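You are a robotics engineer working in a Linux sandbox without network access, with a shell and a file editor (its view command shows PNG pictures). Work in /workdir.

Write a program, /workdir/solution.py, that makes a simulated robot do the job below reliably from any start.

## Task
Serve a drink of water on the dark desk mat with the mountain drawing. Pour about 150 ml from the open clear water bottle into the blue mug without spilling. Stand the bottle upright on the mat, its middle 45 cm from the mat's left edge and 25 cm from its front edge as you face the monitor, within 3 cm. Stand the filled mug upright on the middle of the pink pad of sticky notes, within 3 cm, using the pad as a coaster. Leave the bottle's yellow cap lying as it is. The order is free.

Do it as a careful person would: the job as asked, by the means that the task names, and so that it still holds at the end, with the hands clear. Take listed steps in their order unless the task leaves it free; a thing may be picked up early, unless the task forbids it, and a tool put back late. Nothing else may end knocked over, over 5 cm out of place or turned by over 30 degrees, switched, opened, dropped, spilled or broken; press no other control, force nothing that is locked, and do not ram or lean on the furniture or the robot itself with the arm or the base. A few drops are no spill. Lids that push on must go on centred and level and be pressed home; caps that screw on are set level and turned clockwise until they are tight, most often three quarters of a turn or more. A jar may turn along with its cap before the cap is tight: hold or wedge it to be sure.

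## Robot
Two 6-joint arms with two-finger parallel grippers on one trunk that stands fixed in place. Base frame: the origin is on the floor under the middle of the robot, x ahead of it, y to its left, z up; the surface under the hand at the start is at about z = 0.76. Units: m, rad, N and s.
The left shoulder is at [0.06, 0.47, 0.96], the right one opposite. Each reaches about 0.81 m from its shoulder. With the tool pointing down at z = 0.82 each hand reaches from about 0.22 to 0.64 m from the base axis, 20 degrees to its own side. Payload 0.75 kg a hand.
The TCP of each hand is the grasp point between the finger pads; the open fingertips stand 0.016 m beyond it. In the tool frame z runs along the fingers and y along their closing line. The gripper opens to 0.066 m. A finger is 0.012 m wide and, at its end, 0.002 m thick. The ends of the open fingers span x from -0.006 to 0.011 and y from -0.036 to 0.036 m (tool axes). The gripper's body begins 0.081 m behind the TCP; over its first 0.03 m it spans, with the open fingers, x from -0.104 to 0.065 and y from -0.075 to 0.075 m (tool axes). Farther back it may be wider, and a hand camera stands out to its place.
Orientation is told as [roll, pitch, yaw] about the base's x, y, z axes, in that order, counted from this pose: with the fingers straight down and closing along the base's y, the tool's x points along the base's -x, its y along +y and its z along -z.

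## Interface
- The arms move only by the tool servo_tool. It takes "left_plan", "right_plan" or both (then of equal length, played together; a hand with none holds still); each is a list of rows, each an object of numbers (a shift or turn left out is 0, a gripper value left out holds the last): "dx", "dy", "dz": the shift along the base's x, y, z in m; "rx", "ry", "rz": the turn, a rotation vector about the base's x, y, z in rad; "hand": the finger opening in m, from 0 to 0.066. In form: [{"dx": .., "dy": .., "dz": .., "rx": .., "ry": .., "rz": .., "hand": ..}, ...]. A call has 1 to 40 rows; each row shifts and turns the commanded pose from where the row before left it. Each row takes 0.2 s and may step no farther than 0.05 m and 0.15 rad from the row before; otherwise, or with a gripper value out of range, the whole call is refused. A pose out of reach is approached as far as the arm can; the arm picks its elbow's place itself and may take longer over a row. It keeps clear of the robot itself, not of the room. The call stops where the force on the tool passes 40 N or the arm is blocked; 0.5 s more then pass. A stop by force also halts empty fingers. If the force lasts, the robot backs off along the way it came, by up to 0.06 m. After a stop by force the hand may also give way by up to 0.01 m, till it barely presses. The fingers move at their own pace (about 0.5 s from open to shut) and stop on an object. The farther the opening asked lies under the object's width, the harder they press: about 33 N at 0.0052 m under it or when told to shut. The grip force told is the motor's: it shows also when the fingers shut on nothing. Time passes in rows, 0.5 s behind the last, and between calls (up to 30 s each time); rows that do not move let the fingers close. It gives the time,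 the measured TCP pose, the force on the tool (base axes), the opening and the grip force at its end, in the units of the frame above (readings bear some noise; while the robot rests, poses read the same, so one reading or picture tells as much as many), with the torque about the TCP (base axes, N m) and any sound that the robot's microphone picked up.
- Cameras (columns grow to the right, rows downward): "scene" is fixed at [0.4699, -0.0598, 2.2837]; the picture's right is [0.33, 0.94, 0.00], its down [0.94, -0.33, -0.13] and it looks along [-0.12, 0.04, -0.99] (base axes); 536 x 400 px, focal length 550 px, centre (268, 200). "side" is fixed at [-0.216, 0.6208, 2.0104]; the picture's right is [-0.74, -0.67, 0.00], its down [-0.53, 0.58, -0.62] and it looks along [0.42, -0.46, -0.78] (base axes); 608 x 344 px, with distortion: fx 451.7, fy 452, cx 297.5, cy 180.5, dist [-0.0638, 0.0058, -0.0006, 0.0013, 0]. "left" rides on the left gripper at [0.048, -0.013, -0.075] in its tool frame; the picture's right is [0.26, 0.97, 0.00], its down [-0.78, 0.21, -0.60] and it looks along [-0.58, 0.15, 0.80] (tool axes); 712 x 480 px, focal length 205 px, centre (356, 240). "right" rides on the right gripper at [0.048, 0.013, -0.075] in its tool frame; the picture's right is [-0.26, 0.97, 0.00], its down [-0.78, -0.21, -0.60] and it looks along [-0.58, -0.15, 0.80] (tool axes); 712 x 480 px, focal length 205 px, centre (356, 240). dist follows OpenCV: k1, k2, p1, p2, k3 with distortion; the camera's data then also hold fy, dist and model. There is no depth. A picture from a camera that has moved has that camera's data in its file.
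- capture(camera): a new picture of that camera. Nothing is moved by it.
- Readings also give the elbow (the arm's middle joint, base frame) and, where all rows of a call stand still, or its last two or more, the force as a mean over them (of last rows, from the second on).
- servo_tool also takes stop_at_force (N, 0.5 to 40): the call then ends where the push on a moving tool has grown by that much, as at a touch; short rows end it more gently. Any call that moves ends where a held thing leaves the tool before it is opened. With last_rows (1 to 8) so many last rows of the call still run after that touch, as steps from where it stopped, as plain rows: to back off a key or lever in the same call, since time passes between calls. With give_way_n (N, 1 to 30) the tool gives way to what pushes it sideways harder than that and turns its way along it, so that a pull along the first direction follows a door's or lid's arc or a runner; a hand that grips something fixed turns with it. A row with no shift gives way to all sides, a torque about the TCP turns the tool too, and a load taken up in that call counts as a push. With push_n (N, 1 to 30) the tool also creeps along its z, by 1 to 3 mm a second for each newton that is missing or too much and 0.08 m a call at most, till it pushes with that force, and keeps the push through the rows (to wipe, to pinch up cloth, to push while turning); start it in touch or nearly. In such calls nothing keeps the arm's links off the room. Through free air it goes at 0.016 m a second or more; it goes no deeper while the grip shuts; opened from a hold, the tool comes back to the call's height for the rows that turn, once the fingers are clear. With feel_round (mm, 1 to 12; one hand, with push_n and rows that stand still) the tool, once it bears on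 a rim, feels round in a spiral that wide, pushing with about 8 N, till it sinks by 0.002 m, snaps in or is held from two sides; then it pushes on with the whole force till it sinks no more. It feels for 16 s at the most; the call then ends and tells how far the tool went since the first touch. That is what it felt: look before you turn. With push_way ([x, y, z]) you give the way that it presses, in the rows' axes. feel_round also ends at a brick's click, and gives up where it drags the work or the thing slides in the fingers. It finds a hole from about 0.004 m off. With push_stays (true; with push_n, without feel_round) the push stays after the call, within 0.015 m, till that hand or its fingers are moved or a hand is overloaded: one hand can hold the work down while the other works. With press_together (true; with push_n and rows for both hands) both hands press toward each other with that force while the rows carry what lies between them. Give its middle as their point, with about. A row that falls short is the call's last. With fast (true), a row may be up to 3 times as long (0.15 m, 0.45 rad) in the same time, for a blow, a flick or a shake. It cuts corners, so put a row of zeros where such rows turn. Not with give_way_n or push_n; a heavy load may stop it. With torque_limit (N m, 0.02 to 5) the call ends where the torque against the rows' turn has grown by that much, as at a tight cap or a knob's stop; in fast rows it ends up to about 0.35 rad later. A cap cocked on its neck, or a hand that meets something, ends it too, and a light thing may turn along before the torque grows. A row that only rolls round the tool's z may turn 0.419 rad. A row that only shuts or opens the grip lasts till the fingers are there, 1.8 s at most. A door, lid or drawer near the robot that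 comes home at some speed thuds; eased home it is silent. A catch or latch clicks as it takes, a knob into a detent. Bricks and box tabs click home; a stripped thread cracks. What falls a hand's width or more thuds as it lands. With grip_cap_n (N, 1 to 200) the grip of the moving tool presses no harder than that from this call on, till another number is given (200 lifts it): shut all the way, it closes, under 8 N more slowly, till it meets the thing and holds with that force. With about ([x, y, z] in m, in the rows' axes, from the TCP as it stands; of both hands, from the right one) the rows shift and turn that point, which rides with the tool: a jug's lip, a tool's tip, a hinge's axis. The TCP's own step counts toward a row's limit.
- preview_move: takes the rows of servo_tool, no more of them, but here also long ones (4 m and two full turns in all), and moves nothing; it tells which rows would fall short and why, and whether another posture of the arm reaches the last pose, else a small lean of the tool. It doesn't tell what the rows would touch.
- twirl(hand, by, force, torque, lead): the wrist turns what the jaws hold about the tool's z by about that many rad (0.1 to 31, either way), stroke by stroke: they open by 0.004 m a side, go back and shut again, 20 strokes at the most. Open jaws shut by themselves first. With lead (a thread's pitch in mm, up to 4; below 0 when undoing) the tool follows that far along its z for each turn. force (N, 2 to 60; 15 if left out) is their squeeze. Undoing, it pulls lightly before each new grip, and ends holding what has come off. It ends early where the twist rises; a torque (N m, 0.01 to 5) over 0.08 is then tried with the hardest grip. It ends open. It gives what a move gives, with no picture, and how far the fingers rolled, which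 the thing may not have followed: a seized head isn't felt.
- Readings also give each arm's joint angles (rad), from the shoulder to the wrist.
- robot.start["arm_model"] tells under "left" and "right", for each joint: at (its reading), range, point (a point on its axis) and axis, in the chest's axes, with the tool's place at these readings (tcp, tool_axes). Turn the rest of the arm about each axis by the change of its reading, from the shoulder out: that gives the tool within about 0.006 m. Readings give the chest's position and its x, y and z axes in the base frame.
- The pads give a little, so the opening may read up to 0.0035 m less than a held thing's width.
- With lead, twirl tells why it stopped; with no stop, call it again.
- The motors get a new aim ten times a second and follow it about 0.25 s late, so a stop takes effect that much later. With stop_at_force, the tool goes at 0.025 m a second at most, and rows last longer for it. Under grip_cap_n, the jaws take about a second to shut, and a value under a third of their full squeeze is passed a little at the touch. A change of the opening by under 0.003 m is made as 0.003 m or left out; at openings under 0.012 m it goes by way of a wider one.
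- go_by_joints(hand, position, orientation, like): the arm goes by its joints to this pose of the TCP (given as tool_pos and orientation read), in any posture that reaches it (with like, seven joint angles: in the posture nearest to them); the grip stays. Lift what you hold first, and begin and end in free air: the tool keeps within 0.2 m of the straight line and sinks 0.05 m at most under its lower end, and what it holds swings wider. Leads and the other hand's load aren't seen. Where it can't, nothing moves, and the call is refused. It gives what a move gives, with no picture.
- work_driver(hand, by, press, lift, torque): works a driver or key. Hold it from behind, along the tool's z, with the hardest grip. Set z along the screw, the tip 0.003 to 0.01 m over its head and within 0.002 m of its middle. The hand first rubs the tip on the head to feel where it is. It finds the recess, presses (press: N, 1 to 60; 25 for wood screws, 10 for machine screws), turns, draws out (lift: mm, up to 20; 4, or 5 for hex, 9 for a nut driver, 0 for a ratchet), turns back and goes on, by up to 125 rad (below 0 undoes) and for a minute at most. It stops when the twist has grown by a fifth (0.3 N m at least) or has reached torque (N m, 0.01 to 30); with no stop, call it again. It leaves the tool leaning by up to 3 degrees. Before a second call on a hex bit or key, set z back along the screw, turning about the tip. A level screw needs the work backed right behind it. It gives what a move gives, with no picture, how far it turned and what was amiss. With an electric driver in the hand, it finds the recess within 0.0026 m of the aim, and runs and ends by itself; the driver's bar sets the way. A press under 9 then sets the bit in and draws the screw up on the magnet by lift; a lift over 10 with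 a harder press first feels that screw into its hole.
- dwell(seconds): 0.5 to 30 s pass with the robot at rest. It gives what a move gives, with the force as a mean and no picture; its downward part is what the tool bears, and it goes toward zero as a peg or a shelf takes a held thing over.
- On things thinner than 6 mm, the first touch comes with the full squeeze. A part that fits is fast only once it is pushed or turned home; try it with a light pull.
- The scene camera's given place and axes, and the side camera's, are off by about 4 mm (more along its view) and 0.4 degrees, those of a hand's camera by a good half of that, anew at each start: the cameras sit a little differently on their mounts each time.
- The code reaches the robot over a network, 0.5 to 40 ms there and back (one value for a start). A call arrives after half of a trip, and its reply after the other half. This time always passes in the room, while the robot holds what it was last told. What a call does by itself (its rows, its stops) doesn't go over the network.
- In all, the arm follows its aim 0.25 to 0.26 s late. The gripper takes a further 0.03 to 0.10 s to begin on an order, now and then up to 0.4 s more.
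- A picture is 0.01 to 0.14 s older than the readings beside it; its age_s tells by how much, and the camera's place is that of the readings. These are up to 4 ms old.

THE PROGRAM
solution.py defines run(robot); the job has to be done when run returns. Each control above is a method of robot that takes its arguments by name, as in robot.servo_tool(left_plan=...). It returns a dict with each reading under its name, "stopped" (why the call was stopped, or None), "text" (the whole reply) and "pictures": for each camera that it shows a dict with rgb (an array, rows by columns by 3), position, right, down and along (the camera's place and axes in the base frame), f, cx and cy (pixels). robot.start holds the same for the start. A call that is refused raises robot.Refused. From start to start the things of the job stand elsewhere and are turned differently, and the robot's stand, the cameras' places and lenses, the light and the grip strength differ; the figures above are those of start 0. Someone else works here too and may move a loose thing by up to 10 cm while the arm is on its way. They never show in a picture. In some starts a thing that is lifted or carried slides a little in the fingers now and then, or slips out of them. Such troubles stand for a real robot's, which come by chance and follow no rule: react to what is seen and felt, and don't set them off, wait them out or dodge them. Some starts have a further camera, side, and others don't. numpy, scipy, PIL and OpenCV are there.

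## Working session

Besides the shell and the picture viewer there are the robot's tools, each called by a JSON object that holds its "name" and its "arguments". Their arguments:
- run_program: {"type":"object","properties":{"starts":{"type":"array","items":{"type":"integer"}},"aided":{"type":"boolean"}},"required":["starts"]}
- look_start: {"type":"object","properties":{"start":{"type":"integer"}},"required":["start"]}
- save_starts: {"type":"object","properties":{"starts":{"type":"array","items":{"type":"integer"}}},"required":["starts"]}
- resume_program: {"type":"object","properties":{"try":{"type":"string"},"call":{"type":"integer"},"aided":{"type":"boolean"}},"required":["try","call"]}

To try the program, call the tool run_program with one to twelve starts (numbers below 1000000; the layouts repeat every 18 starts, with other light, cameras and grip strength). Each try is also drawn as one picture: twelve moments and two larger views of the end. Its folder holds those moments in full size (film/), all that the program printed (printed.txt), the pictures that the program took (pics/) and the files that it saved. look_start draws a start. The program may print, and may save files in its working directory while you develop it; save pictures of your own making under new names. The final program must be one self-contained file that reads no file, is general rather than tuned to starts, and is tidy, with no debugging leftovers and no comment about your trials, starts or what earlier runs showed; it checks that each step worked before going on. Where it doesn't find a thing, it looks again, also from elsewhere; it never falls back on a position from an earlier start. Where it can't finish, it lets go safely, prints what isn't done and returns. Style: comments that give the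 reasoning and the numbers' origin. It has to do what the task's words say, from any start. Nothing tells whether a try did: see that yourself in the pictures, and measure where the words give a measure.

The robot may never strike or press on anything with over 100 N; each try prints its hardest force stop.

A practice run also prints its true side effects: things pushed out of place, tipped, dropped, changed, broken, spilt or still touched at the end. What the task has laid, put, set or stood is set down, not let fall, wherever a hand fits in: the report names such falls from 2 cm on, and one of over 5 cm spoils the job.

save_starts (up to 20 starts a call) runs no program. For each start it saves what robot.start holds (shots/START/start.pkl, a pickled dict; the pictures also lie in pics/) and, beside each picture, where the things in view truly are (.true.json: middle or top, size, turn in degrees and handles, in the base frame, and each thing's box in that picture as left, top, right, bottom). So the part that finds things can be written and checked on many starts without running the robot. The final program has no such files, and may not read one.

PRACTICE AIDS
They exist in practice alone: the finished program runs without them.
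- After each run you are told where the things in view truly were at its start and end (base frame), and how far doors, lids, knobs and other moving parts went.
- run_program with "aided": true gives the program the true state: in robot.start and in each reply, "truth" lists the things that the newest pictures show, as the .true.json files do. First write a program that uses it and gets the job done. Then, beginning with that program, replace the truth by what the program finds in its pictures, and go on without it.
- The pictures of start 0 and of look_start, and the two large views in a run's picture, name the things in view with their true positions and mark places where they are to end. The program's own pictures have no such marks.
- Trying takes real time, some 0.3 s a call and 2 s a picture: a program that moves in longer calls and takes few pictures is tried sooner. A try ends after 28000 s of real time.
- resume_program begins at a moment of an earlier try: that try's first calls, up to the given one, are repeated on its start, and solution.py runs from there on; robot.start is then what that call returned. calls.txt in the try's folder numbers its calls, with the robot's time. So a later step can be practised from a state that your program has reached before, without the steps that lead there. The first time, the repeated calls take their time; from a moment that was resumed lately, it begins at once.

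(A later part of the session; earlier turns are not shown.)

```bash
cd /workdir && ls runs | tail -20; cat dev/show.sh dev/common.py dev/g1.py; dev/show.sh runs/013_start1033 55 210 | cut -c1-200 | grep -v "follow\|find_pad\|find_cap" | head -260
```

```text
010_start1017
010_start1018
010_start1019
011_start1012
011_start1020
011_start1021
011_start1022
011_start1023
011_start1024
011_start1025
011_start1030
012_start1028
012_start1031
012_start1033
012_start1037
013_start1028
013_start1031
013_start1033
013_start1035
013_start1037
#!/bin/sh
# show.sh run from to : condensed log
grep -v -E "\]   follow +$|find_cap|-----$|set_opening" $1/out.txt | awk -v a=$2 -v b=$3 '{n=substr($0,2,3)+0; if(n>=a&&n<=b)print}' | sed -E "s/'water bottle'/B/; s/'mug'/M/; s/, 'sticky notes'.*//; s/ F \[[^]]*\]//; s/\.0([],])/\1/g; s/ +/ /g" | cut -c1-170
import pickle, json, glob, numpy as np, cv2
from scipy.spatial.transform import Rotation as Rot
def load(st): return pickle.load(open(f'/workdir/shots/{st}/start.pkl','rb'))
def truth(st):
    T={}
    for f in glob.glob(f'/workdir/shots/{st}/pics/*.true.json'):
        for t in json.load(open(f))['things']:
            if 'centre' in t: T[t['name']]=t
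    return T
def pic(path):
    p=json.load(open(path.replace('.png','.json'))); p={k:(np.array(v) if isinstance(v,list) else v) for k,v in p.items()}
    p['rgb']=np.ascontiguousarray(cv2.imread(path)[:,:,::-1]); return p
def sheet(ims,cols,out,rgb=True):
    ims=list(ims)
    while len(ims)%cols: ims.append(np.zeros_like(ims[0]))
    im=np.vstack([np.hstack(ims[i:i+cols]) for i in range(0,len(ims),cols)])
    cv2.imwrite(out,im[:,:,::-1] if rgb and im.ndim==3 else im)
def runlog(run):
    """log entries, and pictures by call number"""
    d=sorted(glob.glob(f'/workdir/runs/{run}*' if not run.endswith('/') else f'/workdir/runs/{run[:-1]}'))[0]; L=pickle.load(open(d+'/log.pkl','rb'))
    ns=[int(l.split()[0]) for l in open(d+'/calls.txt') if 'capture' in l]
    fs=sorted(f for f in glob.glob(d+'/pics/*.png') if not f.split('/')[-1].startswith('000'))
    assert len(ns)==len(fs),(len(ns),len(fs))
    return d,L,dict(zip(ns,fs))
from common import *
import sys
d,L,P=runlog(sys.argv[1]+'/'); ims=[]
for n in map(int,sys.argv[3:]):
    im=pic(P[n])['rgb']; im=(255*(im/255.)**.7).astype(np.uint8); im=cv2.resize(im,(640,432)); cv2.putText(im,str(n),(5,25),0,.8,(255,255,0),2); ims.append(im)
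sheet(ims,int(sys.argv[2]),'/workdir/v/a.png')
[ 55 70.1] truth {B: ([513, -109, 870], 0), M: ([299, 8, 821], 0)
[ 55 70.1] fit_bottle foot [ 511.5 -109.2 762.8] dlabel [ 0.7 0.1 -0.2] lean [-0.3 -0. ] q 1.87 (2.0s)
[ 55 70.1] correct right offs [-0.6 -0.2 0.4 1.3 -0.9 1.1] q [ 48.2 43.3 104.5 29.5 -48.8 -15.4] 
[ 56 73.1] move right to [ 496. -116.4 853. ] err(tool) [ 0.7 -0.2 -0. ] rot [-0.1 -0. 0.2] w 0.0659 sl [ 2. 16. 7. 5. 5. 6.] 
[ 57 73.1] truth {B: ([513, -109, 870], 0), M: ([299, 8, 821], 0)
[ 57 73.1] fit_bottle foot [ 511.4 -109. 762.6] dlabel [ 0.6 0.2 -0.4] lean [-0.3 -0. ] q 1.83 (2.1s)
[ 58 76.1] move right to [ 506.8 -111.8 852.6] err(tool) [ 0.5 -0.3 -1. ] rot [0.1 0. 0.6] w 0.0659 sl [ 2. 16. 7. 3. 5. 6.] 
[ 59 76.1] truth {B: ([513, -109, 870], 0), M: ([299, 8, 821], 0)
[ 59 76.1] fit_bottle foot [ 511.3 -109.2 762.6] dlabel [-0.5 -0.3 0. ] lean [-0.5 -0.1] q 1.71 (2.0s)
[ 60 79] move right to [ 515.4 -108.1 852.6] err(tool) [0.1 0.5 0.7] rot [-0.3 0. -0.4] w 0.0659 sl [ 2. 16. 7. 2. 5. 6.] 
[ 61 79] truth {B: ([513, -109, 870], 0), M: ([299, 8, 821], 0)
[ 61 79] fit_bottle foot [ 510.9 -108.7 761.9] dlabel [ 0.3 0.5 -0.7] lean [-0.1 -0.1] q 1.66 (2.0s)
[ 62 82.5] take right width 0.0566 foot(tool) [89.1 1.2 18. ] 
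[ 63 84.5] move right to [ 516.3 -106.8 882.7] err(tool) [ 6.1 -0.7 2.2] rot [-0.1 0.8 0.1] w 0.0562 sl [ 2. 16. 7. 2. 5. 6.] 
[ 64 84.5] truth {B: ([511, -111, 870], 0), M: ([299, 8, 821], 0)
[ 64 84.5] fit_bottle foot [ 507.8 -111.8 776.5] dlabel [-0.5 -1.6 -9.2] lean [2.1 0.5] q 0.96 (2.0s)
[ 64 84.5] fit_bottle foot [ 511.2 -111.5 762.2] dlabel [ -1.4 -2.1 -10.4] lean [-0.7 0. ] q 1.45 (2.1s)
[ 64 84.5] fit_bottle foot [ 511.2 -111.5 762.2] dlabel [-1.3 -2. 4.6] lean [-0.8 0. ] q 1.45 (2.0s)
[ 64 84.5] check_load bottle height 113.9 axis(tool) [-54.9 -0.1 -16.3] loose True foot [ 511.2 -111.5 762.2] tilt 0.8 (6.1s)
[ 65 84.5] truth {B: ([510, -112, 870], 0), M: ([299, 8, 821], 0)
[ 65 84.5] find_mug [292.4 -7.3 763. ] q 0.63 
[ 65 84.5] fit_rim [293.1 -8.5 763. ] q 0.75 
[ 65 84.5] find_mug [295.1 -8.5 773. ] q 0.69 
[ 65 84.5] fit_rim [295.5 -9.6 773. ] q 0.82 
[ 66 84.5] truth {B: ([510, -112, 870], 0), M: ([299, 8, 821], 0)
[ 66 84.5] locate span 3 [ 0.5 -5.6 -1.5] [-0.3 -0.3 -0.4] (0.6s)
[ 66 84.5] correct left offs [-1.4 -0.8 -0.6 3.1 0.4 1.7] q [-64.5 67.4 88.1 7.7 40.1 -21.7] 
[ 66 84.5] find_mug [295.6 -9.5 773. ] q 0.95 
[ 66 84.5] fit_rim [296.1 -10.9 773. ] q 0.88 
[ 66 84.5] fit_rim [296. -10.9 773. ] q 0.85 
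[ 66 84.5] PRINT Setback: the bottle has slid in the fingers.
[ 67 84.5] truth {B: ([510, -112, 870], 0), M: ([299, 8, 821], 0)
[ 67 84.5] find_mug [292.4 -7.3 763. ] q 0.63 
[ 67 84.5] fit_rim [293.1 -8.5 763. ] q 0.76 
[ 67 84.5] find_mug [295.1 -8.5 773. ] q 0.69 
[ 67 84.5] fit_rim [295.3 -9.5 773. ] q 0.78 
[ 68 84.5] truth {B: ([510, -112, 870], 0), M: ([299, 8, 821], 0)
[ 68 84.5] fit_bottle foot [ 511.5 -111.4 762.3] dlabel [0. 0. 0.] lean [-0.9 -0. ] q 1.50 (1.8s)
[ 68 84.5] fit_bottle foot [ 509.3 -114.8 748. ] dlabel [-5.8 -1.4 -1.3] lean [-3.1 1.3] q 0.67 (1.8s)
[ 68 84.5] fit_bottle foot [ 530.1 -103.9 728.7] dlabel [-0.8 3.5 -8. ] lean [-13. -2.6] q 0.80 (1.6s)
[ 68 84.5] check_load bottle height 113.9 axis(tool) [-54.9 -0. -16.4] loose True foot [ 511.5 -111.4 762.3] tilt 0.9 (5.3s)
[ 68 84.5] plan_route room [14.9 45.3] min 14.9 len 66.7 
[ 69 98.5] move right to [ 518.9 -107.3 906.9] err(tool) [7.8 0.1 0.7] rot [ 0.4 0.8 -0.4] w 0.0562 sl [ 2. 16. 7. 2. 5. 6.] 
[ 69 98.5] plan_route room [13.1 45.3] min 13.1 len 60.4 
[ 70 100] move right to [472.4 -68.3 906.9] err(tool) [-3.7 -1.2 0.8] rot [-0.2 -0.3 1.2] w 0.0562 sl [ 2. 16. 7. 2. 5. 6.] 
[ 71 100] truth {B: ([470, -75, 904], 1), M: ([299, 8, 821], 0)
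[ 71 100] find_mug [292.4 -7.3 763. ] q 0.63 
[ 71 100] fit_rim [292.8 -8.5 763. ] q 0.79 
[ 71 100] find_mug [294.8 -8.5 773. ] q 0.68 
[ 71 100] fit_rim [295.5 -9.6 773. ] q 0.79 
[ 72 100] truth {B: ([470, -75, 904], 1), M: ([299, 8, 821], 0)
[ 72 100] fit_bottle foot [467.8 -71.8 796.3] dlabel [-0.1 0.1 0.1] lean [ 0.3 -1.1] q 1.62 (2.1s)
[ 72 100] fit_bottle foot [467.8 -71.8 796.3] dlabel [ 0.1 -0.2 13.1] lean [ 0.3 -1.1] q 1.62 (2.1s)
[ 72 100] fit_bottle foot [478.2 -59.9 771.5] dlabel [0.8 1.9 2.1] lean [-6. -7.1] q 0.69 (2.1s)
[ 72 100] check_load bottle height 113.8 axis(tool) [-54.9 0.2 -16.5] loose True foot [467.8 -71.8 796.3] tilt 1.1 (6.3s)
[ 73 108] move right to [472.6 -68.4 885.8] err(tool) [-6.3 0.2 -2.9] rot [-0.2 -0.7 -0.3] w 0.0562 sl [ 2. 16. 7. 2. 5. 6.] 
[ 74 108.7] move right to [472.6 -68.4 885.8] err(tool) [ 1.9 0.3 -1.1] rot [-0.1 0.5 -0.2] w 0.0562 sl [ 2. 16. 9. 2. 2. 6.] 
[ 80 114.4] move right to [472.4 -66.7 923. ] err(tool) [ 4.4 -0. 1. ] rot [ 0.1 0.5 -0.5] w 0.0659 sl [ 2. 16. 9. 2. 2. 6.] 
[ 81 115.9] move right to [ 418.2 -110.9 923. ] err(tool) [-4. -2.7 -0.2] rot [ 0.2 -0.3 0.5] w 0.0659 sl [ 2. 16. 9. 2. 2. 6.] 
[ 82 116.7] move right to [ 420.7 -112.5 926.8] err(tool) [ 0.1 0. -0.5] rot [ 0. 0. -0.] w 0.0659 sl [ 2. 16. 9. 2. 2. 6.] 
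[ 83 118.2] move right to [ 366.2 -156.4 926.8] err(tool) [-3.5 2. -0.8] rot [0.1 0. 0.2] w 0.0659 sl [ 2. 16. 9. 2. 2. 6.] 
[ 83 118.2] plan_route room [61. 35.] min 34.1 len 478.7 (0.9s)
[ 84 122.8] move right to [ 370. -610. 1060.] err(tool) [1.1 2.6 0.3] rot [-0.4 0. 0.2] w 0.0659 sl [ 2. 16. 9. 2. 2. 6.] 
[ 84 122.8] plan_route room [55.6 59.1] min 55.6 len 536.0 
[ 85 126.9] move left to [ 240. 550. 1060.] err(tool) [-2.2 -4.2 -8. ] rot [ 1.1 -0.7 0. ] w 0.0659 sl [ 2. 16. 8. 8. 3. 6.] 
[ 86 126.9] truth {B: ([465, -75, 870], 0), M: ([299, 8, 821], 0)
[ 86 126.9] find_mug [292.4 -7.3 763. ] q 0.64 
[ 86 126.9] fit_rim [293. -8.5 763. ] q 0.69 
[ 86 126.9] find_mug [295. -8.5 773. ] q 0.69 
[ 86 126.9] fit_rim [295.4 -9.5 773. ] q 0.78 
[ 86 126.9] find_handle 93.0 
[ 86 126.9] find_bottle [460.4 -75.3 763. ] q 0.30 
[ 86 126.9] serve az 62.9 watch [283.1 27.4 964.9] [-52.1 60. 0. ]
[ 86 126.9] plan_route room [55.6 56.2] min 55.6 len 529.9 
[ 87 130.5] move left to [270.1 182.7 995.8] err(tool) [4.2 2.5 3.3] rot [-1. 0.5 -0.3] w 0.0659 sl [ 2. 16. 8. 8. 3. 6.] 
[ 88 130.5] truth {B: ([465, -75, 870], 0), M: ([299, 8, 821], 0)
[ 88 130.5] find_mug [292.4 -7.3 763. ] q 0.64 
[ 88 130.5] fit_rim [293. -8.5 763. ] q 0.72 
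[ 88 130.5] find_mug [295. -8.5 773. ] q 0.69 
[ 88 130.5] fit_rim [295.4 -9.6 773. ] q 0.82 
[ 88 130.5] find_bottle [460.4 -75.3 763. ] q 0.30 
[ 89 130.5] truth {B: ([465, -75, 870], 0), M: ([299, 8, 821], 0)
[ 89 130.5] locate span 3 [-2.6 2.6 -0.3] [0.1 0.3 0.1] (0.8s)
[ 89 130.5] correct left offs [-1.4 -0.2 0. 3. 0.6 1.5] q [-54.5 91.4 108.3 2.3 52.4 -15.2] 
[ 89 130.5] plan_route room [77.4 56.2] min 56.2 len 164.6 
[ 90 133.4] move left to [283.1 27.4 964.9] err(tool) [1.9 0. 3.2] rot [0. 0.2 0.2] w 0.0659 sl [ 2. 16. 8. 8. 3. 6.] 
[ 91 133.4] truth {B: ([465, -75, 870], 0), M: ([299, 8, 821], 0)
[ 91 133.4] locate span 3 [1.4 2.8 0.7] [0.2 0. 0.2] (0.5s)
[ 91 133.4] correct left offs [-1.1 0.1 0.3 3. 0.7 1.6] q [-64.5 67.4 88.1 7.6 39.9 -21.5] 
[ 91 133.4] find_mug [295.4 -9.5 773. ] q 0.96 
[ 91 133.4] fit_rim [296. -10.8 773. ] q 0.83 
[ 91 133.4] fit_rim [296. -10.8 773. ] q 0.83 
[ 91 133.4] plan_route room [34.8 59.6] min 34.5 len 458.5 (1.0s)
[ 92 137.5] move right to [ 401.3 -342.4 969.6] err(tool) [-1.2 -1.6 -4.2] rot [ 0.2 -0.2 0. ] w 0.0659 sl [ 2. 16. 9. 2. 2. 6.] 
[ 93 137.5] truth {B: ([465, -75, 870], 0), M: ([299, 8, 821], 0)
[ 93 137.5] find_mug [292.4 -7.3 763. ] q 0.61 
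[ 93 137.5] fit_rim [292.9 -8.5 763. ] q 0.75 
[ 93 137.5] find_mug [294.9 -8.5 773. ] q 0.66 
[ 93 137.5] fit_rim [295.6 -9.3 773. ] q 0.78 
[ 93 137.5] find_bottle [460.4 -75.3 763. ] q 0.30 
[ 93 137.5] plan_route room [35.3 59.6] min 35.3 len 174.9 
[ 94 139.5] move right to [ 382.8 -185.8 902. ] err(tool) [ 1.6 0.1 -0.2] rot [ 0.1 -0.1 0.5] w 0.0659 sl [ 2. 16. 9. 2. 2. 6.] 
[ 95 139.5] truth {B: ([465, -75, 870], 0), M: ([299, 8, 821], 0)
[ 95 139.5] find_mug [292.4 -7.3 763. ] q 0.63 
[ 95 139.5] fit_rim [292.8 -8.6 763. ] q 0.76 
[ 95 139.5] find_mug [294.8 -8.6 773. ] q 0.68 
[ 95 139.5] fit_rim [295.5 -9.5 773. ] q 0.80 
[ 95 139.5] find_bottle [460.4 -75.3 763. ] q 0.29 
[ 96 139.5] truth {B: ([465, -75, 870], 0), M: ([299, 8, 821], 0)
[ 96 139.5] fit_bottle foot [456.6 -68.3 766.1] dlabel [-3.6 2.3 3. ] lean [ 0.2 -3. ] q 1.33 (1.7s)
[ 96 139.5] correct right offs [-0.4 1.8 -0.5 0.7 4. 0.9] q [ 31.6 63.1 131.8 -28.9 -55.4 9.1] 
[ 97 143.2] move right to [ 420.5 -132.8 856.5] err(tool) [ 1. 0.3 -0.6] rot [-0.3 0.3 -0.7] w 0.0659 sl [ 2. 16. 9. 2. 2. 6.] 
[ 98 143.2] truth {B: ([465, -75, 870], 0), M: ([299, 8, 821], 0)
[ 98 143.2] fit_bottle foot [459.1 -74.5 764.3] dlabel [1. 4.9 1.2] lean [1.4 2.6] q 1.43 (1.7s)
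[ 98 143.2] correct right offs [-1.2 -0.9 0.1 0.8 -2.1 -0.2] q [ 36.1 46.8 118.7 -23.3 -59.7 6.5] 
[ 99 146.5] move right to [ 436.1 -110.8 853. ] err(tool) [ 1.9 -0.9 1.3] rot [ 0.4 -0.1 0.3] w 0.0659 sl [ 2. 16. 9. 2. 2. 6.] 
[100 146.5] truth {B: ([465, -75, 870], 0), M: ([299, 8, 821], 0)
[100 146.5] fit_bottle foot [462.5 -76. 761.5] dlabel [ 1.4 -0.3 -1.5] lean [-0.5 0.3] q 1.69 (2.0s)
[100 146.5] correct right offs [-1.1 -0.5 0.4 0.7 -1.9 0.4] q [ 38.7 46.3 112. -21.2 -50.9 8.6] 
[101 149.4] move right to [ 443.6 -100.2 853. ] err(tool) [-0.5 1. -0.9] rot [-0.3 -0.2 0.2] w 0.0659 sl [ 2. 16. 9. 2. 2. 6.] 
[102 149.4] truth {B: ([465, -75, 870], 0), M: ([299, 8, 821], 0)
[102 149.4] fit_bottle foot [461.8 -74. 763. ] dlabel [ 0.7 0.5 -0. ] lean [-0.4 -0.5] q 1.76 (1.9s)
[102 149.4] correct right offs [-1.1 -0. 0.5 0.5 -0.9 0.8] q [ 39.1 45.5 109.4 -21.9 -49.5 8.9] 
[103 152.1] move right to [444.2 -99.4 853. ] err(tool) [0.6 0.5 0.6] rot [-0.2 0.4 -0.6] w 0.0659 sl [ 2. 16. 9. 5. 2. 4.] 
[104 152.1] truth {B: ([465, -75, 870], 0), M: ([299, 8, 821], 0)
[104 152.1] fit_bottle foot [460.3 -75.8 762.4] dlabel [-0.4 -0.2 -0.6] lean [-0.2 0.2] q 1.76 (1.9s)
[104 152.1] correct right offs [-1.1 0. 0.4 0.3 -0.9 1.1] q [ 39.2 44.8 108.7 -21.7 -49.4 8. ] 
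[105 155] move right to [451.8 -88.8 853. ] err(tool) [ 0.4 -1.4 -0.6] rot [0.1 0. 0.3] w 0.0659 sl [ 2. 16. 9. 5. 3. 2.] 
[106 155] truth {B: ([465, -75, 870], 0), M: ([299, 8, 821], 0)
[106 155] fit_bottle foot [461.3 -75.4 763.4] dlabel [ 0.9 -0.4 0.4] lean [-0. -0.2] q 1.79 (1.9s)
[107 157.8] move right to [459. -80.2 853.4] err(tool) [0.7 1.6 0.3] rot [-0.1 -0. -0.1] w 0.0659 sl [ 2. 16. 9. 5. 3. 2.] 
[108 157.8] truth {B: ([465, -75, 870], 0), M: ([299, 8, 821], 0)
[108 157.8] fit_bottle foot [461.2 -75.5 763.4] dlabel [-0.3 -0.3 0. ] lean [-0.2 -0.3] q 1.73 (1.9s)
[109 160.6] move right to [464.5 -72.4 853.4] err(tool) [-0.1 -0.5 0.3] rot [-0. 0. -0.2] w 0.0659 sl [ 2. 16. 9. 5. 3. 2.] 
[110 160.6] truth {B: ([465, -75, 870], 0), M: ([299, 8, 821], 0)
[110 160.6] fit_bottle foot [462. -75.7 762.8] dlabel [ 1.3 0.1 -0.6] lean [ 0.1 -0.1] q 1.69 (1.7s)
[111 163.8] take right width 0.0569 foot(tool) [88.9 0.8 18.2] 
[112 165.1] move right to [465.3 -71.6 883.4] err(tool) [12.1 0.6 1. ] rot [0.2 1.5 0.2] w 0.0569 sl [ 2. 16. 9. 5. 3. 2.] 
[113 165.1] truth {B: ([463, -77, 888], 1), M: ([299, 8, 821], 0)
[113 165.1] fit_bottle foot [456.5 -78.2 781.2] dlabel [-1.8 -0.3 0.1] lean [1.4 0.4] q 1.45 (2.0s)
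[113 165.1] fit_bottle foot [456.3 -78.2 781.2] dlabel [-1.6 -0.1 13.1] lean [1.5 0.4] q 1.44 (1.9s)
[113 165.1] fit_bottle foot [465.4 -70.9 753.8] dlabel [3.7 3.6 0.7] lean [-1.1 -2.1] q 0.91 (2.0s)
[113 165.1] check_load bottle height 90.5 axis(tool) [-55.3 -1.1 -15.1] loose False foot [456.5 -78.2 781.2] tilt 1.4 (5.9s)
[114 165.1] truth {B: ([463, -77, 889], 1), M: ([299, 8, 821], 0)
[114 165.1] find_mug [292.4 -7.3 763. ] q 0.63 
[114 165.1] fit_rim [293. -8.5 763. ] q 0.76 
[114 165.1] find_mug [295. -8.5 773. ] q 0.68 
[114 165.1] fit_rim [295.6 -9.5 773. ] q 0.81 
[115 165.1] truth {B: ([462, -77, 889], 1), M: ([299, 8, 821], 0)
[115 165.1] locate span 3 [ 0.6 -5.3 -0.8] [-0.2 -0.2 -0.3] (0.5s)
[115 165.1] correct left offs [-1.4 -0.7 -0.6 3.1 0.6 1.6] q [-64.5 67.4 88.1 7.6 39.9 -21.5] 
[115 165.1] find_mug [295.4 -9.5 773. ] q 0.98 
[115 165.1] fit_rim [296. -10.8 773. ] q 0.84 
[115 165.1] fit_rim [296. -10.8 773. ] q 0.84 
[116 173.8] move right to [461.4 -73.6 893.5] err(tool) [-8. -1. 0.1] rot [-0.1 -1.1 -0.1] w 0.0569 sl [ 2. 16. 9. 5. 3. 2.] 
[116 173.8] plan_route room [56.8 57.9] min 56.8 len 33.1 
[117 175] move right to [431.2 -72.4 893.5] err(tool) [-7.8 -8. -2.6] rot [ 1.3 -1.1 -1.1] w 0.0569 sl [ 2. 16. 9. 5. 3. 2.] 
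[118 175] truth {B: ([443, -77, 872], 10), M: ([299, 8, 821], 0)
[118 175] find_mug [292.4 -7.3 763. ] q 0.63 
[118 175] fit_rim [293. -8.5 763. ] q 0.76 
[118 175] find_mug [295. -8.5 773. ] q 0.69 
[118 175] fit_rim [295.5 -9.4 773. ] q 0.82 
[119 175] truth {B: ([442, -77, 872], 10), M: ([299, 8, 821], 0)
[119 175] fit_bottle foot [445.8 -66.5 806.7] dlabel [11.2 13.6 -4.5] lean [-0.6 -1. ] q 1.36 (2.0s)
[119 175] fit_bottle foot [430.9 -84.6 804.6] dlabel [1.1 3.6 6.1] lean [2.7 4.3] q 1.28 (2.0s)
[119 175] fit_bottle foot [448.4 -67.4 778.4] dlabel [ 6.4 6.1 -5.5] lean [-4.8 -5. ] q 1.05 (1.9s)
[119 175] check_load bottle height 95.4 axis(tool) [-55.2 -2.3 -15.1] loose False foot [445.8 -66.5 806.7] tilt 1.1 (6.0s)
[120 175] truth {B: ([441, -77, 872], 11), M: ([299, 8, 821], 0)
[120 175] locate span 3 [ 0.2 -0.3 -0.3] [ 0.1 0. -0. ] (0.5s)
[120 175] correct left offs [-1.4 -0.8 -0.7 3.1 0.6 1.6] q [-64.5 67.4 88.1 7.6 39.9 -21.5] 
[120 175] find_mug [295.4 -9.5 773. ] q 0.95 
[120 175] fit_rim [296.2 -10.9 773. ] q 0.82 
[120 175] fit_rim [296.2 -10.9 773. ] q 0.81 
[120 175] pouring_way tilt 45.0 err [0. 0. 0.] raise 0.0 
[121 185.5] move right to [405.5 -78.6 890.2] err(tool) [ 1.1 10.5 -0.9] rot [-2.6 1. 2. ] w 0.0569 sl [ 2. 16. 9. 5. 3. 2.] 
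[122 185.5] truth {B: ([420, -86, 859], 44), M: ([299, 8, 821], 0)
[122 185.5] fit_bottle foot [462. -90.3 808.9] dlabel [-0.5 -1.8 -0.5] lean [-34.4 12. ] q 1.29 (1.7s)
[122 185.5] fit_bottle foot [488.3 -71.5 826.3] dlabel [ 6. 11.8 17.2] lean [-42.1 6. ] q 1.04 (1.9s)
[122 185.5] fit_bottle foot [484.3 -97.3 788.8] dlabel [-0.3 -5.4 -3.2] lean [-37.9 8.4] q 1.00 (1.9s)
[122 185.5] check_load bottle height 96.9 axis(tool) [-53.1 -5.4 -20.9] loose False foot [462. -90.3 808.9] tilt 39.5 (5.5s)
[122 185.5] pouring_way tilt 58.0 err [0. 0. 0.] raise 0.0 
[123 193] move right to [398.9 -72.4 881. ] err(tool) [-1. -1.3 0.8] rot [-0.4 -0.6 -0.1] w 0.0569 sl [ 2. 16. 9. 5. 3. 2.] 
[124 193] truth {B: ([423, -86, 867], 62), M: ([299, 8, 821], 0)
[124 193] fit_rim [296.3 -11.1 773. ] q 0.88 
[124 193] fit_ring d [ 4.7 -24.8 -19.1] q 0.32 
[124 193] water_in_mug None 
[124 193] pouring_way tilt 58.0 err [ 2.3 -12.4 -9.5] raise 0.0 
[125 194] move right to [396.6 -60. 890.6] err(tool) [3.1 5.8 0.1] rot [-0.5 0.2 -0.5] w 0.0569 sl [ 2. 16. 9. 5. 4. 2.] 
[126 194] truth {B: ([419, -75, 868], 62), M: ([299, 8, 821], 0)
[126 194] fit_rim [296.3 -11.1 773. ] q 0.88 
[126 194] fit_ring d [ 13.6 -25.3 -19.1] q 0.43 
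[126 194] water_in_mug None 
[126 194] pouring_way tilt 59.5 err [ 9.1 -25.1 -19.1] raise 18.0 
[127 195.2] move right to [390. -47.5 916.6] err(tool) [-1.1 -3.2 2. ] rot [ 0.3 -0.1 0.2] w 0.0569 sl [ 2. 16. 9. 5. 4. 2.] 
[128 195.2] truth {B: ([415, -60, 905], 63), M: ([299, 8, 821], 0)
[128 195.2] fit_rim [296.3 -11.1 773. ] q 0.88 
[128 195.2] fit_ring d [ 9.9 -15.7 -10.7] q 0.49 
[128 195.2] water_in_mug None 
[128 195.2] pouring_way tilt 61.0 err [ 14.1 -32.9 -24.4] raise 24.0 
[129 196] move right to [385.3 -39.7 926.4] err(tool) [0.4 0.9 0.1] rot [ 0.1 -0.3 -0.2] w 0.0569 sl [ 2. 16. 9. 5. 4. 2.] 
[130 196] truth {B: ([408, -54, 911], 64), M: ([299, 8, 821], 0)
[130 196] fit_rim [296.3 -11.1 773. ] q 0.86 
[130 196] fit_ring d [ 8.3 -10. -4.3] q 0.57 
[130 196] water_in_mug None 
[130 196] pouring_way tilt 62.5 err [ 18.2 -37.9 -26.6] raise 26.0 
[131 196.8] move right to [381.5 -34.9 929.3] err(tool) [-0.3 0.7 -0.4] rot [-0.3 0.1 -0.1] w 0.0569 sl [ 2. 16. 9. 5. 4. 2.] 
[132 196.8] truth {B: ([403, -49, 915], 66), M: ([299, 8, 821], 0)
[132 196.8] fit_rim [296.3 -11.2 773. ] q 0.85 
[132 196.8] fit_ring d [ 3.5 -5. -0.7] q 0.55 
[132 196.8] water_in_mug None 
[132 196.8] pouring_way tilt 64.0 err [ 19.9 -40.4 -26.9] raise 30.0 
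[133 197.6] move right to [380.6 -32.8 932.7] err(tool) [ 0.5 -1.5 0.5] rot [0.3 0.1 0.2] w 0.0569 sl [ 2. 16. 9. 5. 3. 2.] 
[134 197.6] truth {B: ([405, -48, 921], 67), M: ([299, 8, 821], 0)
[134 197.6] fit_rim [296.4 -11.2 773. ] q 0.86 
[134 197.6] fit_ring d [ 2.8 -3.2 -0. ] q 0.56 
[134 197.6] water_in_mug None 
[134 197.6] pouring_way tilt 65.5 err [ 21.3 -42. -27. ] raise 34.0 
[135 198.4] move right to [379.9 -31.6 935.8] err(tool) [-0.9 -1.5 -0.2] rot [ 0.2 -0.2 0.2] w 0.0569 sl [ 2. 16. 9. 5. 3. 2.] 
[136 198.4] truth {B: ([403, -46, 925], 69), M: ([299, 8, 821], 0)
[136 198.4] fit_rim [296.4 -11.2 773. ] q 0.84 
[136 198.4] fit_ring d [ 2.4 -1.8 1. ] q 0.55 
[136 198.4] water_in_mug None 
[136 198.4] pouring_way tilt 67.0 err [ 22.5 -42.9 -26.4] raise 36.0 
[137 199.2] move right to [379.4 -31. 936.4] err(tool) [-0.7 -2.1 -0.4] rot [-0. 0.1 -0.3] w 0.0569 sl [ 2. 16. 9. 5. 3. 2.] 
[138 199.2] truth {B: ([403, -46, 927], 70), M: ([299, 8, 821], 0)
[138 199.2] fit_rim [296.4 -11.2 773. ] q 0.86 
[138 199.2] fit_ring d [ 1.5 -1.7 1.9] q 0.57 
[138 199.2] water_in_mug None 
[138 199.2] pouring_way tilt 68.5 err [ 23.3 -43.8 -25.5] raise 40.0 
[139 200] move right to [379.3 -30.5 939.3] err(tool) [-1.5 -3.3 0.2] rot [ 0.5 -0.3 0.3] w 0.0569 sl [ 2. 16. 9. 3. 3. 2.] 
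[140 200] truth {B: ([403, -44, 932], 72), M: ([299, 8, 821], 0)
[140 200] fit_rim [296.4 -11.2 773. ] q 0.85 
[140 200] fit_ring d [ 1.5 -0.8 1.4] q 0.56 
[140 200] water_in_mug None 
[140 200] pouring_way tilt 70.0 err [ 24.1 -44.1 -24.8] raise 40.0 
[141 200.8] move right to [379.3 -30.5 939.9] err(tool) [-0.7 0.6 0.4] rot [-0.1 -0.1 -0.1] w 0.0569 sl [ 2. 16. 9. 3. 3. 2.] 
[142 200.8] truth {B: ([403, -45, 929], 73), M: ([299, 8, 821], 0)
[142 200.8] fit_rim [296.4 -11.3 773. ] q 0.86 
[142 200.8] fit_ring d [ 1.7 -1.2 2.7] q 0.59 
[142 200.8] water_in_mug None 
[142 200.8] pouring_way tilt 71.5 err [ 24.9 -44.7 -23.5] raise 40.0 
[143 201.7] move right to [379.1 -30.3 939.8] err(tool) [-1.3 -0.3 0.4] rot [-0.1 -0.4 0.2] w 0.0569 sl [ 2. 16. 9. 3. 3. 2.] 
[144 201.7] truth {B: ([403, -44, 931], 74), M: ([299, 8, 821], 0)
[144 201.7] fit_rim [296.4 -11.3 773. ] q 0.82 
[144 201.7] fit_ring d [-0.8 0.9 2.3] q 0.57 
[144 201.7] water_in_mug None 
[144 201.7] pouring_way tilt 73.0 err [ 24.5 -44.3 -22.3] raise 40.0 
[145 202.5] move right to [380.1 -31.1 939.9] err(tool) [ 0.9 1.6 -0.3] rot [-0.2 0.2 -0.1] w 0.0569 sl [ 2. 16. 9. 3. 3. 2.] 
[146 202.5] truth {B: ([405, -47, 930], 76), M: ([299, 8, 821], 0)
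[146 202.5] fit_rim [296.4 -11.3 773. ] q 0.88 
[146 202.5] fit_ring d [ 0.3 -0.6 2.1] q 0.59 
[146 202.5] water_in_mug None 
[146 202.5] pouring_way tilt 74.5 err [ 24.7 -44.6 -21.3] raise 40.0 
[147 203.3] move right to [380.5 -31.1 940.2] err(tool) [ 0.1 0.4 -0.4] rot [ 0.1 -0.3 -0.2] w 0.0569 sl [ 2. 16. 9. 2. 3. 2.] 
[148 203.3] truth {B: ([405, -47, 932], 78), M: ([299, 8, 821], 0)
[148 203.3] fit_rim [296.5 -11.3 773. ] q 0.82 
[148 203.3] fit_ring d [0.3 0.2 2.1] q 0.62 
[148 203.3] water_in_mug None 
[148 203.3] pouring_way tilt 76.0 err [ 24.8 -44.4 -20.2] raise 40.0 
[149 204.1] move right to [380.8 -31.4 940.5] err(tool) [-0.1 1. -0.2] rot [-0.2 -0.1 0. ] w 0.0569 sl [ 2. 16. 9. 3. 3. 2.] 
```

View /workdir/v/a.png

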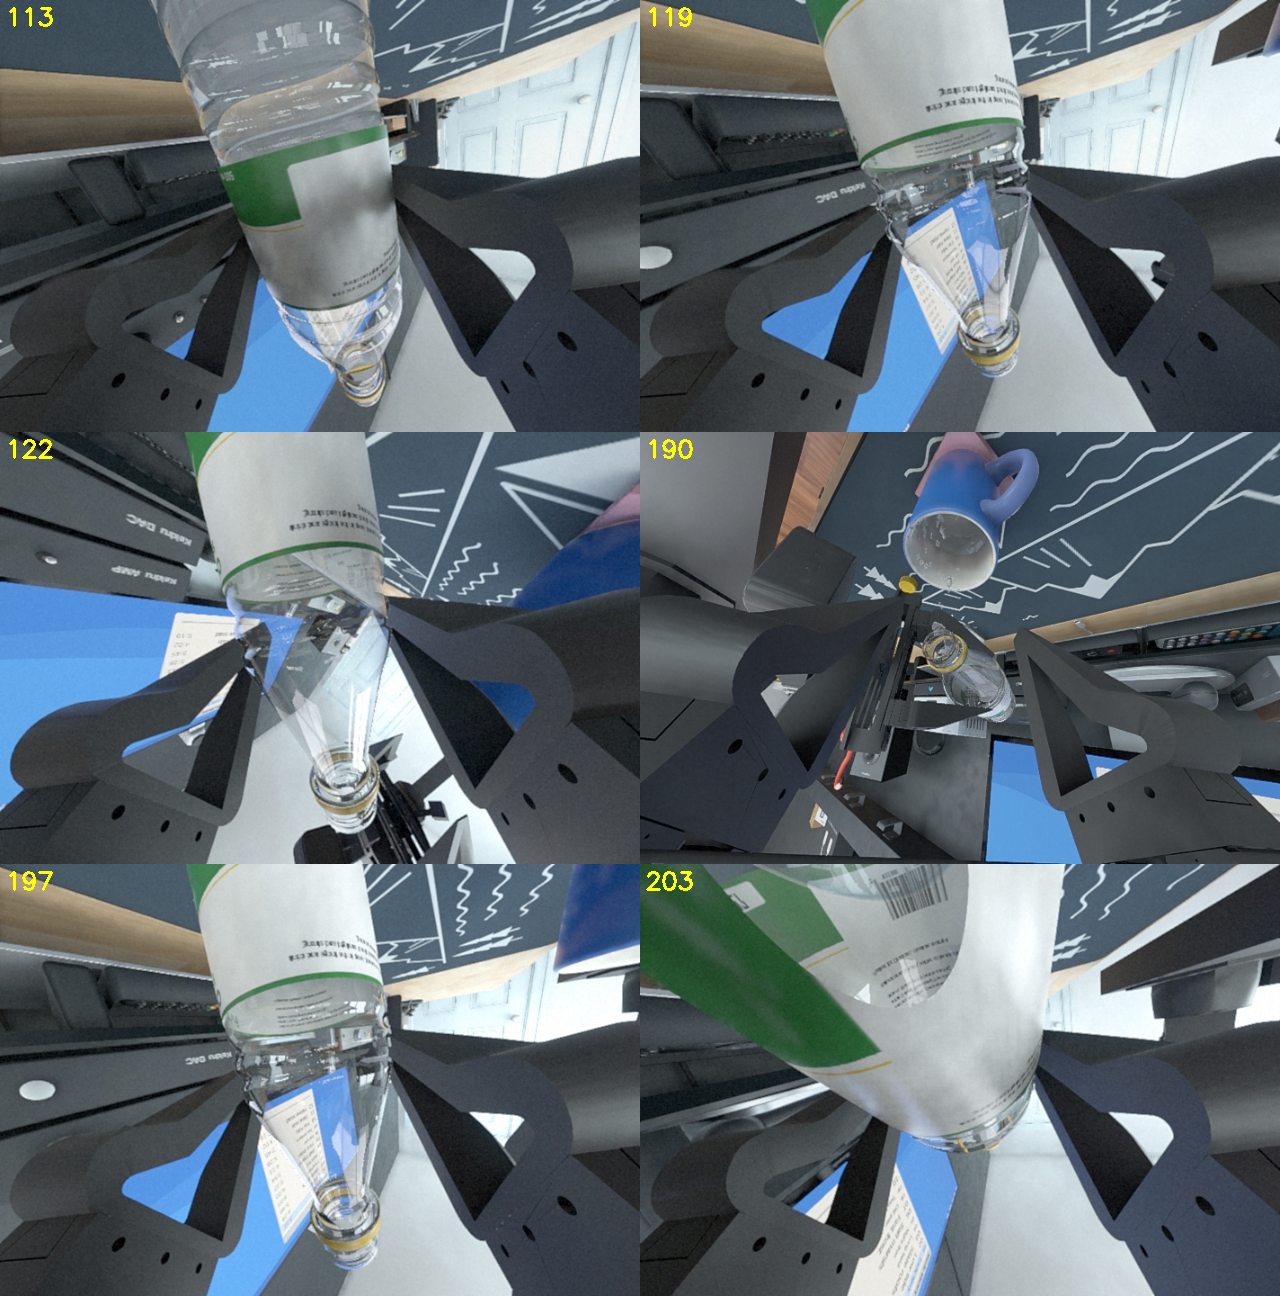

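```bash
cd /workdir && ls runs | wc -l; for d in runs/00[5-9]* runs/01*; do n=$(grep -c "slid\|not in the\|left the" $d/printed.txt 2>/dev/null); [ "$n" != 0 ] && { echo $d $n; grep "slid\|not in the\|left the" $d/printed.txt | head -5; }; done; echo; grep -H "check_load" runs/*/out.txt | awk '{for(i=1;i<=NF;i++) if($i=="height") print $1, $(i-1), $(i+1)}' | sed 's/out.txt.*\[[0-9 ]* / /' | awk '($2=="bottle" && $3>97) || ($2=="mug" && $3>84)' | head -60
```

```text
67
runs/009_start11 1
[23] Setback: the mug has slid in the fingers.
runs/009_start46 1
[32] Setback: the mug has slid in the fingers.
runs/010_start1010 1
Setback: the bottle has slid in the fingers.
runs/011_start1023 1
[209] Setback: the mug has slid in the fingers.
runs/011_start1025 1
[69] Setback: the bottle has slid in the fingers.
runs/012_start1028 5
[18] Setback: the mug is not in the left hand.
[34] Setback: the mug is not in the left hand.
[49] Setback: the mug is not in the left hand.
[66] Setback: the mug is not in the left hand.
[82] Setback: the mug is not in the left hand.
runs/012_start1031 15
[17] Setback: the mug is not in the left hand.
[32] Setback: the mug is not in the right hand.
[46] Setback: the mug is not in the right hand.
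[69] Setback: the mug is not in the right hand.
[84] Setback: the mug is not in the right hand.
runs/012_start1033 16
[17] Setback: the mug is not in the left hand.
[32] Setback: the mug is not in the left hand.
[48] Setback: the mug is not in the left hand.
[62] Setback: the mug is not in the left hand.
[77] Setback: the mug is not in the left hand.
runs/012_start1037 15
[27] Setback: the mug is not in the left hand.
[41] Setback: the mug is not in the left hand.
[55] Setback: the mug is not in the left hand.
[69] Setback: the mug is not in the left hand.
[83] Setback: the mug is not in the left hand.
runs/013_start1033 1
[66] Setback: the bottle has slid in the fingers.
runs/013_start1037 1
[165] Setback: the bottle has slid in the fingers.

runs/009_start11/ mug 100.1
runs/009_start11/ mug 100.1
runs/009_start11/ mug 100.2
runs/009_start40/ mug 91.3
runs/009_start40/ mug 92.2
runs/009_start40/ mug 93.8
runs/009_start40/ mug 94.4
runs/009_start46/ mug 96.3
runs/009_start46/ mug 96.2
runs/009_start46/ mug 105.0
runs/009_start46/ mug 88.9
runs/009_start46/ mug 88.9
runs/009_start46/ mug 96.8
runs/011_start1020/ bottle 99.5
runs/011_start1020/ bottle 99.8
runs/011_start1020/ bottle 99.4
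runs/011_start1020/ bottle 99.4
runs/011_start1020/ bottle 99.4
runs/011_start1023/ mug 101.3
runs/011_start1023/ mug 101.2
runs/011_start1023/ mug 101.5
runs/011_start1025/ bottle 112.1
runs/011_start1025/ bottle 112.0
runs/011_start1025/ bottle 112.0
runs/013_start1033/ bottle 113.9
runs/013_start1033/ bottle 113.9
runs/013_start1033/ bottle 113.8
runs/013_start1033/ bottle 97.1
runs/013_start1033/ bottle 97.1
runs/013_start1037/ bottle 110.1
runs/013_start1037/ bottle 110.2
runs/013_start1037/ bottle 110.2
runs/013_start1037/ bottle 110.4
runs/013_start1037/ bottle 112.8
runs/013_start1037/ bottle 112.8
runs/013_start1037/ bottle 112.7
```

```bash
cd /workdir && dev/show.sh runs/013_start1033 186 215 | cut -c1-200 | grep -v "follow\|find_pad\|find_cap\|find_mug\|fit_rim" | head -80; sed -n 110,122p runs/013_start1033/calls.txt | cut -c1-250; cat dev/h1.py | head -40; cat dev/ed.py
```

```text
[186 218.6] truth {B: ([403, -45, 947], 91), M: ([299, 8, 821], 0)
[186 218.6] fit_ring d [ 0.6 -0.4 -0.7] q 0.63 
[186 218.6] water_in_mug 139.28820443358813 
[186 218.6] pouring_way tilt 88.0 err [ 29.1 -47.9 -10.8] raise 40.0 
[187 219.4] move right to [377.3 -28.4 948.4] err(tool) [ 0.2 -1.3 1. ] rot [0.2 0.1 0.2] w 0.0569 sl [ 2. 16. 9. 2. 3. 3.] 
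[188 219.4] truth {B: ([404, -44, 949], 91), M: ([299, 8, 821], 0)
[188 219.4] fit_ring d [-1.7 0.9 0.4] q 0.63 
[188 219.4] water_in_mug 144.89712541749103 
[188 219.4] pouring_way tilt 88.0 err [ 28.2 -47.4 -10.6] raise 40.0 
[189 220.2] move right to [378.2 -28.8 948.1] err(tool) [-0.6 -1.9 0.8] rot [ 0.3 0.2 -0. ] w 0.0569 sl [ 2. 16. 9. 2. 3. 3.] 
[190 220.2] truth {B: ([404, -44, 949], 91), M: ([299, 8, 821], 0)
[190 220.2] fit_ring d [-0.4 0.6 0.4] q 0.62 
[190 220.2] water_in_mug 146.76676574545866 
[190 220.2] pouring_way tilt 88.0 err [ 28. -47.1 -10.4] raise 40.0 
[191 221] move right to [378.4 -29.1 947.9] err(tool) [-0.4 0.5 -1.2] rot [-0.1 -0.3 0.1] w 0.0569 sl [ 2. 16. 9. 2. 3. 2.] 
[192 221] truth {B: ([404, -46, 946], 91), M: ([299, 8, 821], 0)
[192 221] fit_ring d [ 0.9 -0.1 0.1] q 0.63 
[192 221] water_in_mug 148.6364060734263 
[192 221] pouring_way tilt 88.7 err [ 28.5 -47.2 -10.3] raise 40.0 
[193 221.8] move right to [377.8 -29. 949. ] err(tool) [ 0.6 1.6 -0.9] rot [-0.4 0.2 0.1] w 0.0569 sl [ 1. 16. 10. 2. 3. 2.] 
[194 221.8] truth {B: ([404, -46, 947], 91), M: ([299, 8, 821], 0)
[194 221.8] fit_ring d [ 0.1 -1. 0.1] q 0.64 
[194 221.8] water_in_mug 161.72388836919964 
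[194 221.8] pouring_way tilt 74.7 err [ 28.5 -47.6 -10.3] raise 40.0 
[195 223] move right to [376.7 -28. 929.4] err(tool) [ 0.4 2.6 -0.6] rot [-0.1 0.3 -0.5] w 0.0569 sl [ 1. 16. 10. 2. 3. 2.] 
[195 223] pouring_way tilt 0.0 err [ 28.5 -47.6 -10.3] raise 40.0 
[196 228.3] move right to [421.3 -83.9 896.9] err(tool) [-3.6 -3.1 -0.8] rot [ 1.9 0.8 -0.7] w 0.0569 sl [ 1. 16. 10. 2. 3. 2.] 
[197 228.3] truth {B: ([428, -88, 872], 11), M: ([299, 8, 821], 0)
[197 228.3] fit_bottle foot [435. -82.8 804. ] dlabel [ 0.4 -0.7 -0.1] lean [-2.9 2. ] q 1.43 (1.9s)
[197 228.3] fit_bottle foot [435. -82.8 804. ] dlabel [ 0.2 -0.4 12.9] lean [-2.9 2. ] q 1.43 (1.9s)
[197 228.3] fit_bottle foot [438.2 -82.8 774.4] dlabel [-2.3 -5.9 -2.1] lean [-6.4 -1.7] q 1.11 (1.8s)
[197 228.3] check_load bottle height 97.1 axis(tool) [-53.1 -3.2 -21.2] loose False foot [435. -82.8 804. ] tilt 3.5 (5.6s)
[198 228.3] truth {B: ([428, -87, 872], 10), M: ([299, 8, 821], 0)
[198 228.3] water_in_mug 152.3756867293615 
[198 228.3] PRINT The mug holds 152 ml.
[199 228.3] truth {B: ([428, -87, 872], 10), M: ([299, 8, 821], 0)
[200 235.2] move right to [428.9 -88.1 890.1] err(tool) [-10.6 -0.2 -1.6] rot [ 0.3 -1.2 0.3] w 0.0569 sl [ 1. 16. 10. 2. 3. 2.] 
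[200 235.2] plan_route room [48.9 41.2] min 40.5 len 125.8 
[201 237.6] move right to [453.6 37.3 890.1] err(tool) [16.6 3.1 1.4] rot [-0.4 1.4 1.5] w 0.0566 sl [ 1. 16. 10. 2. 3. 2.] 
[202 237.6] truth {B: ([453, 14, 861], 41), M: ([299, 8, 821], 0)
[203 237.6] truth {B: ([453, 14, 861], 41), M: ([299, 8, 821], 0)
[203 237.6] fit_bottle foot [434.2 42.4 761.9] dlabel [-17.4 4.6 -14.8] lean [1.7 1.2] q 0.38 (0.9s)
[203 237.6] fit_bottle foot [436.5 32.4 763.5] dlabel [-14.8 -5.1 -0.2] lean [1.7 1.2] q 0.40 (0.9s)
[203 237.6] fit_bottle foot [476.9 28.9 746.1] dlabel [26.1 -8.3 -2.7] lean [1.7 1.2] q 0.37 (1.0s)
[203 237.6] check_load bottle height 97.1 axis(tool) [-53.1 -3.2 -21.2] loose False foot [451.6 37.8 776.7] tilt 2.1 (2.8s)
[204 241.6] move right to [453.6 37.3 869.1] err(tool) [-2.3 2.9 2. ] rot [-0.5 -0. 0.8] w 0.0566 sl [ 1. 16. 10. 7. 3. 8.] 
[205 242.3] move right to [453.6 37.3 869.1] err(tool) [-2.3 3. 2.2] rot [-0.3 -0.5 0. ] w 0.0566 sl [ 1. 16. 11. 7. 3. 8.] 
[206 243] move right to [453.6 37.3 869.1] err(tool) [-2.1 3.7 2. ] rot [-0.5 -0.5 -0.2] w 0.0566 sl [ 1. 16. 11. 8. 3. 8.] 
[207 243.7] move right to [453.6 37.3 869.1] err(tool) [-2.1 2.7 1.4] rot [-0.4 -0.1 0.1] w 0.0566 sl [ 1. 16. 11. 8. 3. 5.] 
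[213 250] move right to [460.3 31.2 923. ] err(tool) [12.1 0.3 3.3] rot [-0.2 1.6 0.1] w 0.0659 sl [ 1. 16. 11. 8. 3. 5.] 
[214 251.5] move right to [450. -38. 923.] err(tool) [-3.9 0.4 -1.4] rot [ 0. -0.5 0.5] w 0.0659 sl [ 1. 16. 11. 8. 3. 5.] 
[215 251.5] truth {B: ([471, 67, 794], 90), M: ([299, 8, 821], 0)
[215 251.5] find_bottle [ 390.4 -171.3 763. ] q 0.19 
[215 251.5] PRINT The bottle now stands at [ 0.4 -0.2].
[215 251.5] plan_route room [-19. 35.] min -19.0 len 825.9 (0.9s)
110 160.6 s capture
111 163.8 s servo_tool
112 165.1 s servo_tool
113 165.1 s capture
114 171.0 s capture
115 171.3 s capture
116 173.8 s servo_tool
117 175.0 s servo_tool
118 175.0 s capture
119 175.3 s capture
120 181.3 s capture
121 185.5 s servo_tool
122 185.5 s capture
from common import *
from lib import *
import sys,re,ast
np.set_printoptions(precision=1,suppress=True,linewidth=200)
def truths(d):
    T={}
    for l in open(d+'/out.txt'):
        m=re.match(r'\[ *(\d+) +[\d.]+\] +truth (.*)',l)
        if m: T[int(m[1])]=ast.literal_eval(m[2])
    return T
def draw(v,pts_list,box=None,k=1,gamma=.7):
    im=(255*(v.rgb/255.)**gamma).astype(np.uint8); box=box or (0,0,im.shape[1],im.shape[0]); im=cv2.resize(im[box[1]:box[3],box[0]:box[2]],None,fx=k,fy=k,interpolation=cv2.INTER_CUBIC)
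    for pts,c in pts_list:
        for u in v.project(pts).reshape(-1,2): cv2.circle(im,tuple(np.round((u+0.5-box[:2])*k-0.5).astype(int)),1,c,-1)
    return im
def mugpts(v,m):
    a=np.linspace(0,2*np.pi,70); dist=np.linalg.norm(np.cross(v.pos-m[0],m[1])); fl=np.arccos(min(MUG_R/dist,.99))
    return np.vstack([on_thing(v,m,a,MUG_R,MUG_H),on_thing(v,m,np.linspace(-fl,fl,20),MUG_R,0.0),on_thing(v,m,[[-fl],[fl]],MUG_R,np.linspace(0,MUG_H,20))])
def runs(pat): return [d.split('/')[-1] for d in sorted(glob.glob('/workdir/runs/'+(pat[:-1] if pat.endswith('/') else pat+'*')))]
if __name__=='__main__':
    ims=[]
    for run in runs('00[67]'):
        d,L,P=runlog(run+'/'); T=truths(d)
        es=[e for e in L if e['kind']=='fit_held_mug']
        for i,e in enumerate(es):
            v=View(pic(P[e['n']])).placed(e['pos'],e['axes']); (f,u),q=e['fit']
            print(run,e['n'],e['cam'],'prior tilt %.1f fit tilt %.1f true'%(np.degrees(np.arccos(e['start'][1][2])),np.degrees(np.arccos(u[2]))),T[e['n']]['mug'][1],'dz %.1f'%((f+u*.0475)[2]*1000-T[e['n']]['mug'][0][2]),'q %.2f'%q)
            if i==0:
                im=draw(v,[(mugpts(v,e['start']),(0,255,0)),(mugpts(v,(f,u)),(255,0,0))],(100,0,612,400)); cv2.putText(im,run,(5,390),0,.6,(255,255,0),1); ims.append(im)
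    sheet(ims,3,'/workdir/v/a.png')
def sub(path, old, new):
    path='/workdir/'+path; s=open(path).read(); assert s.count(old)==1,(path,old[:60],s.count(old)); open(path,'w').write(s.replace(old,new))
J='src/p3_job.py'; P='src/p2_plan.py'; V='src/p1_vision.py'; T='dev/trace.py'
```

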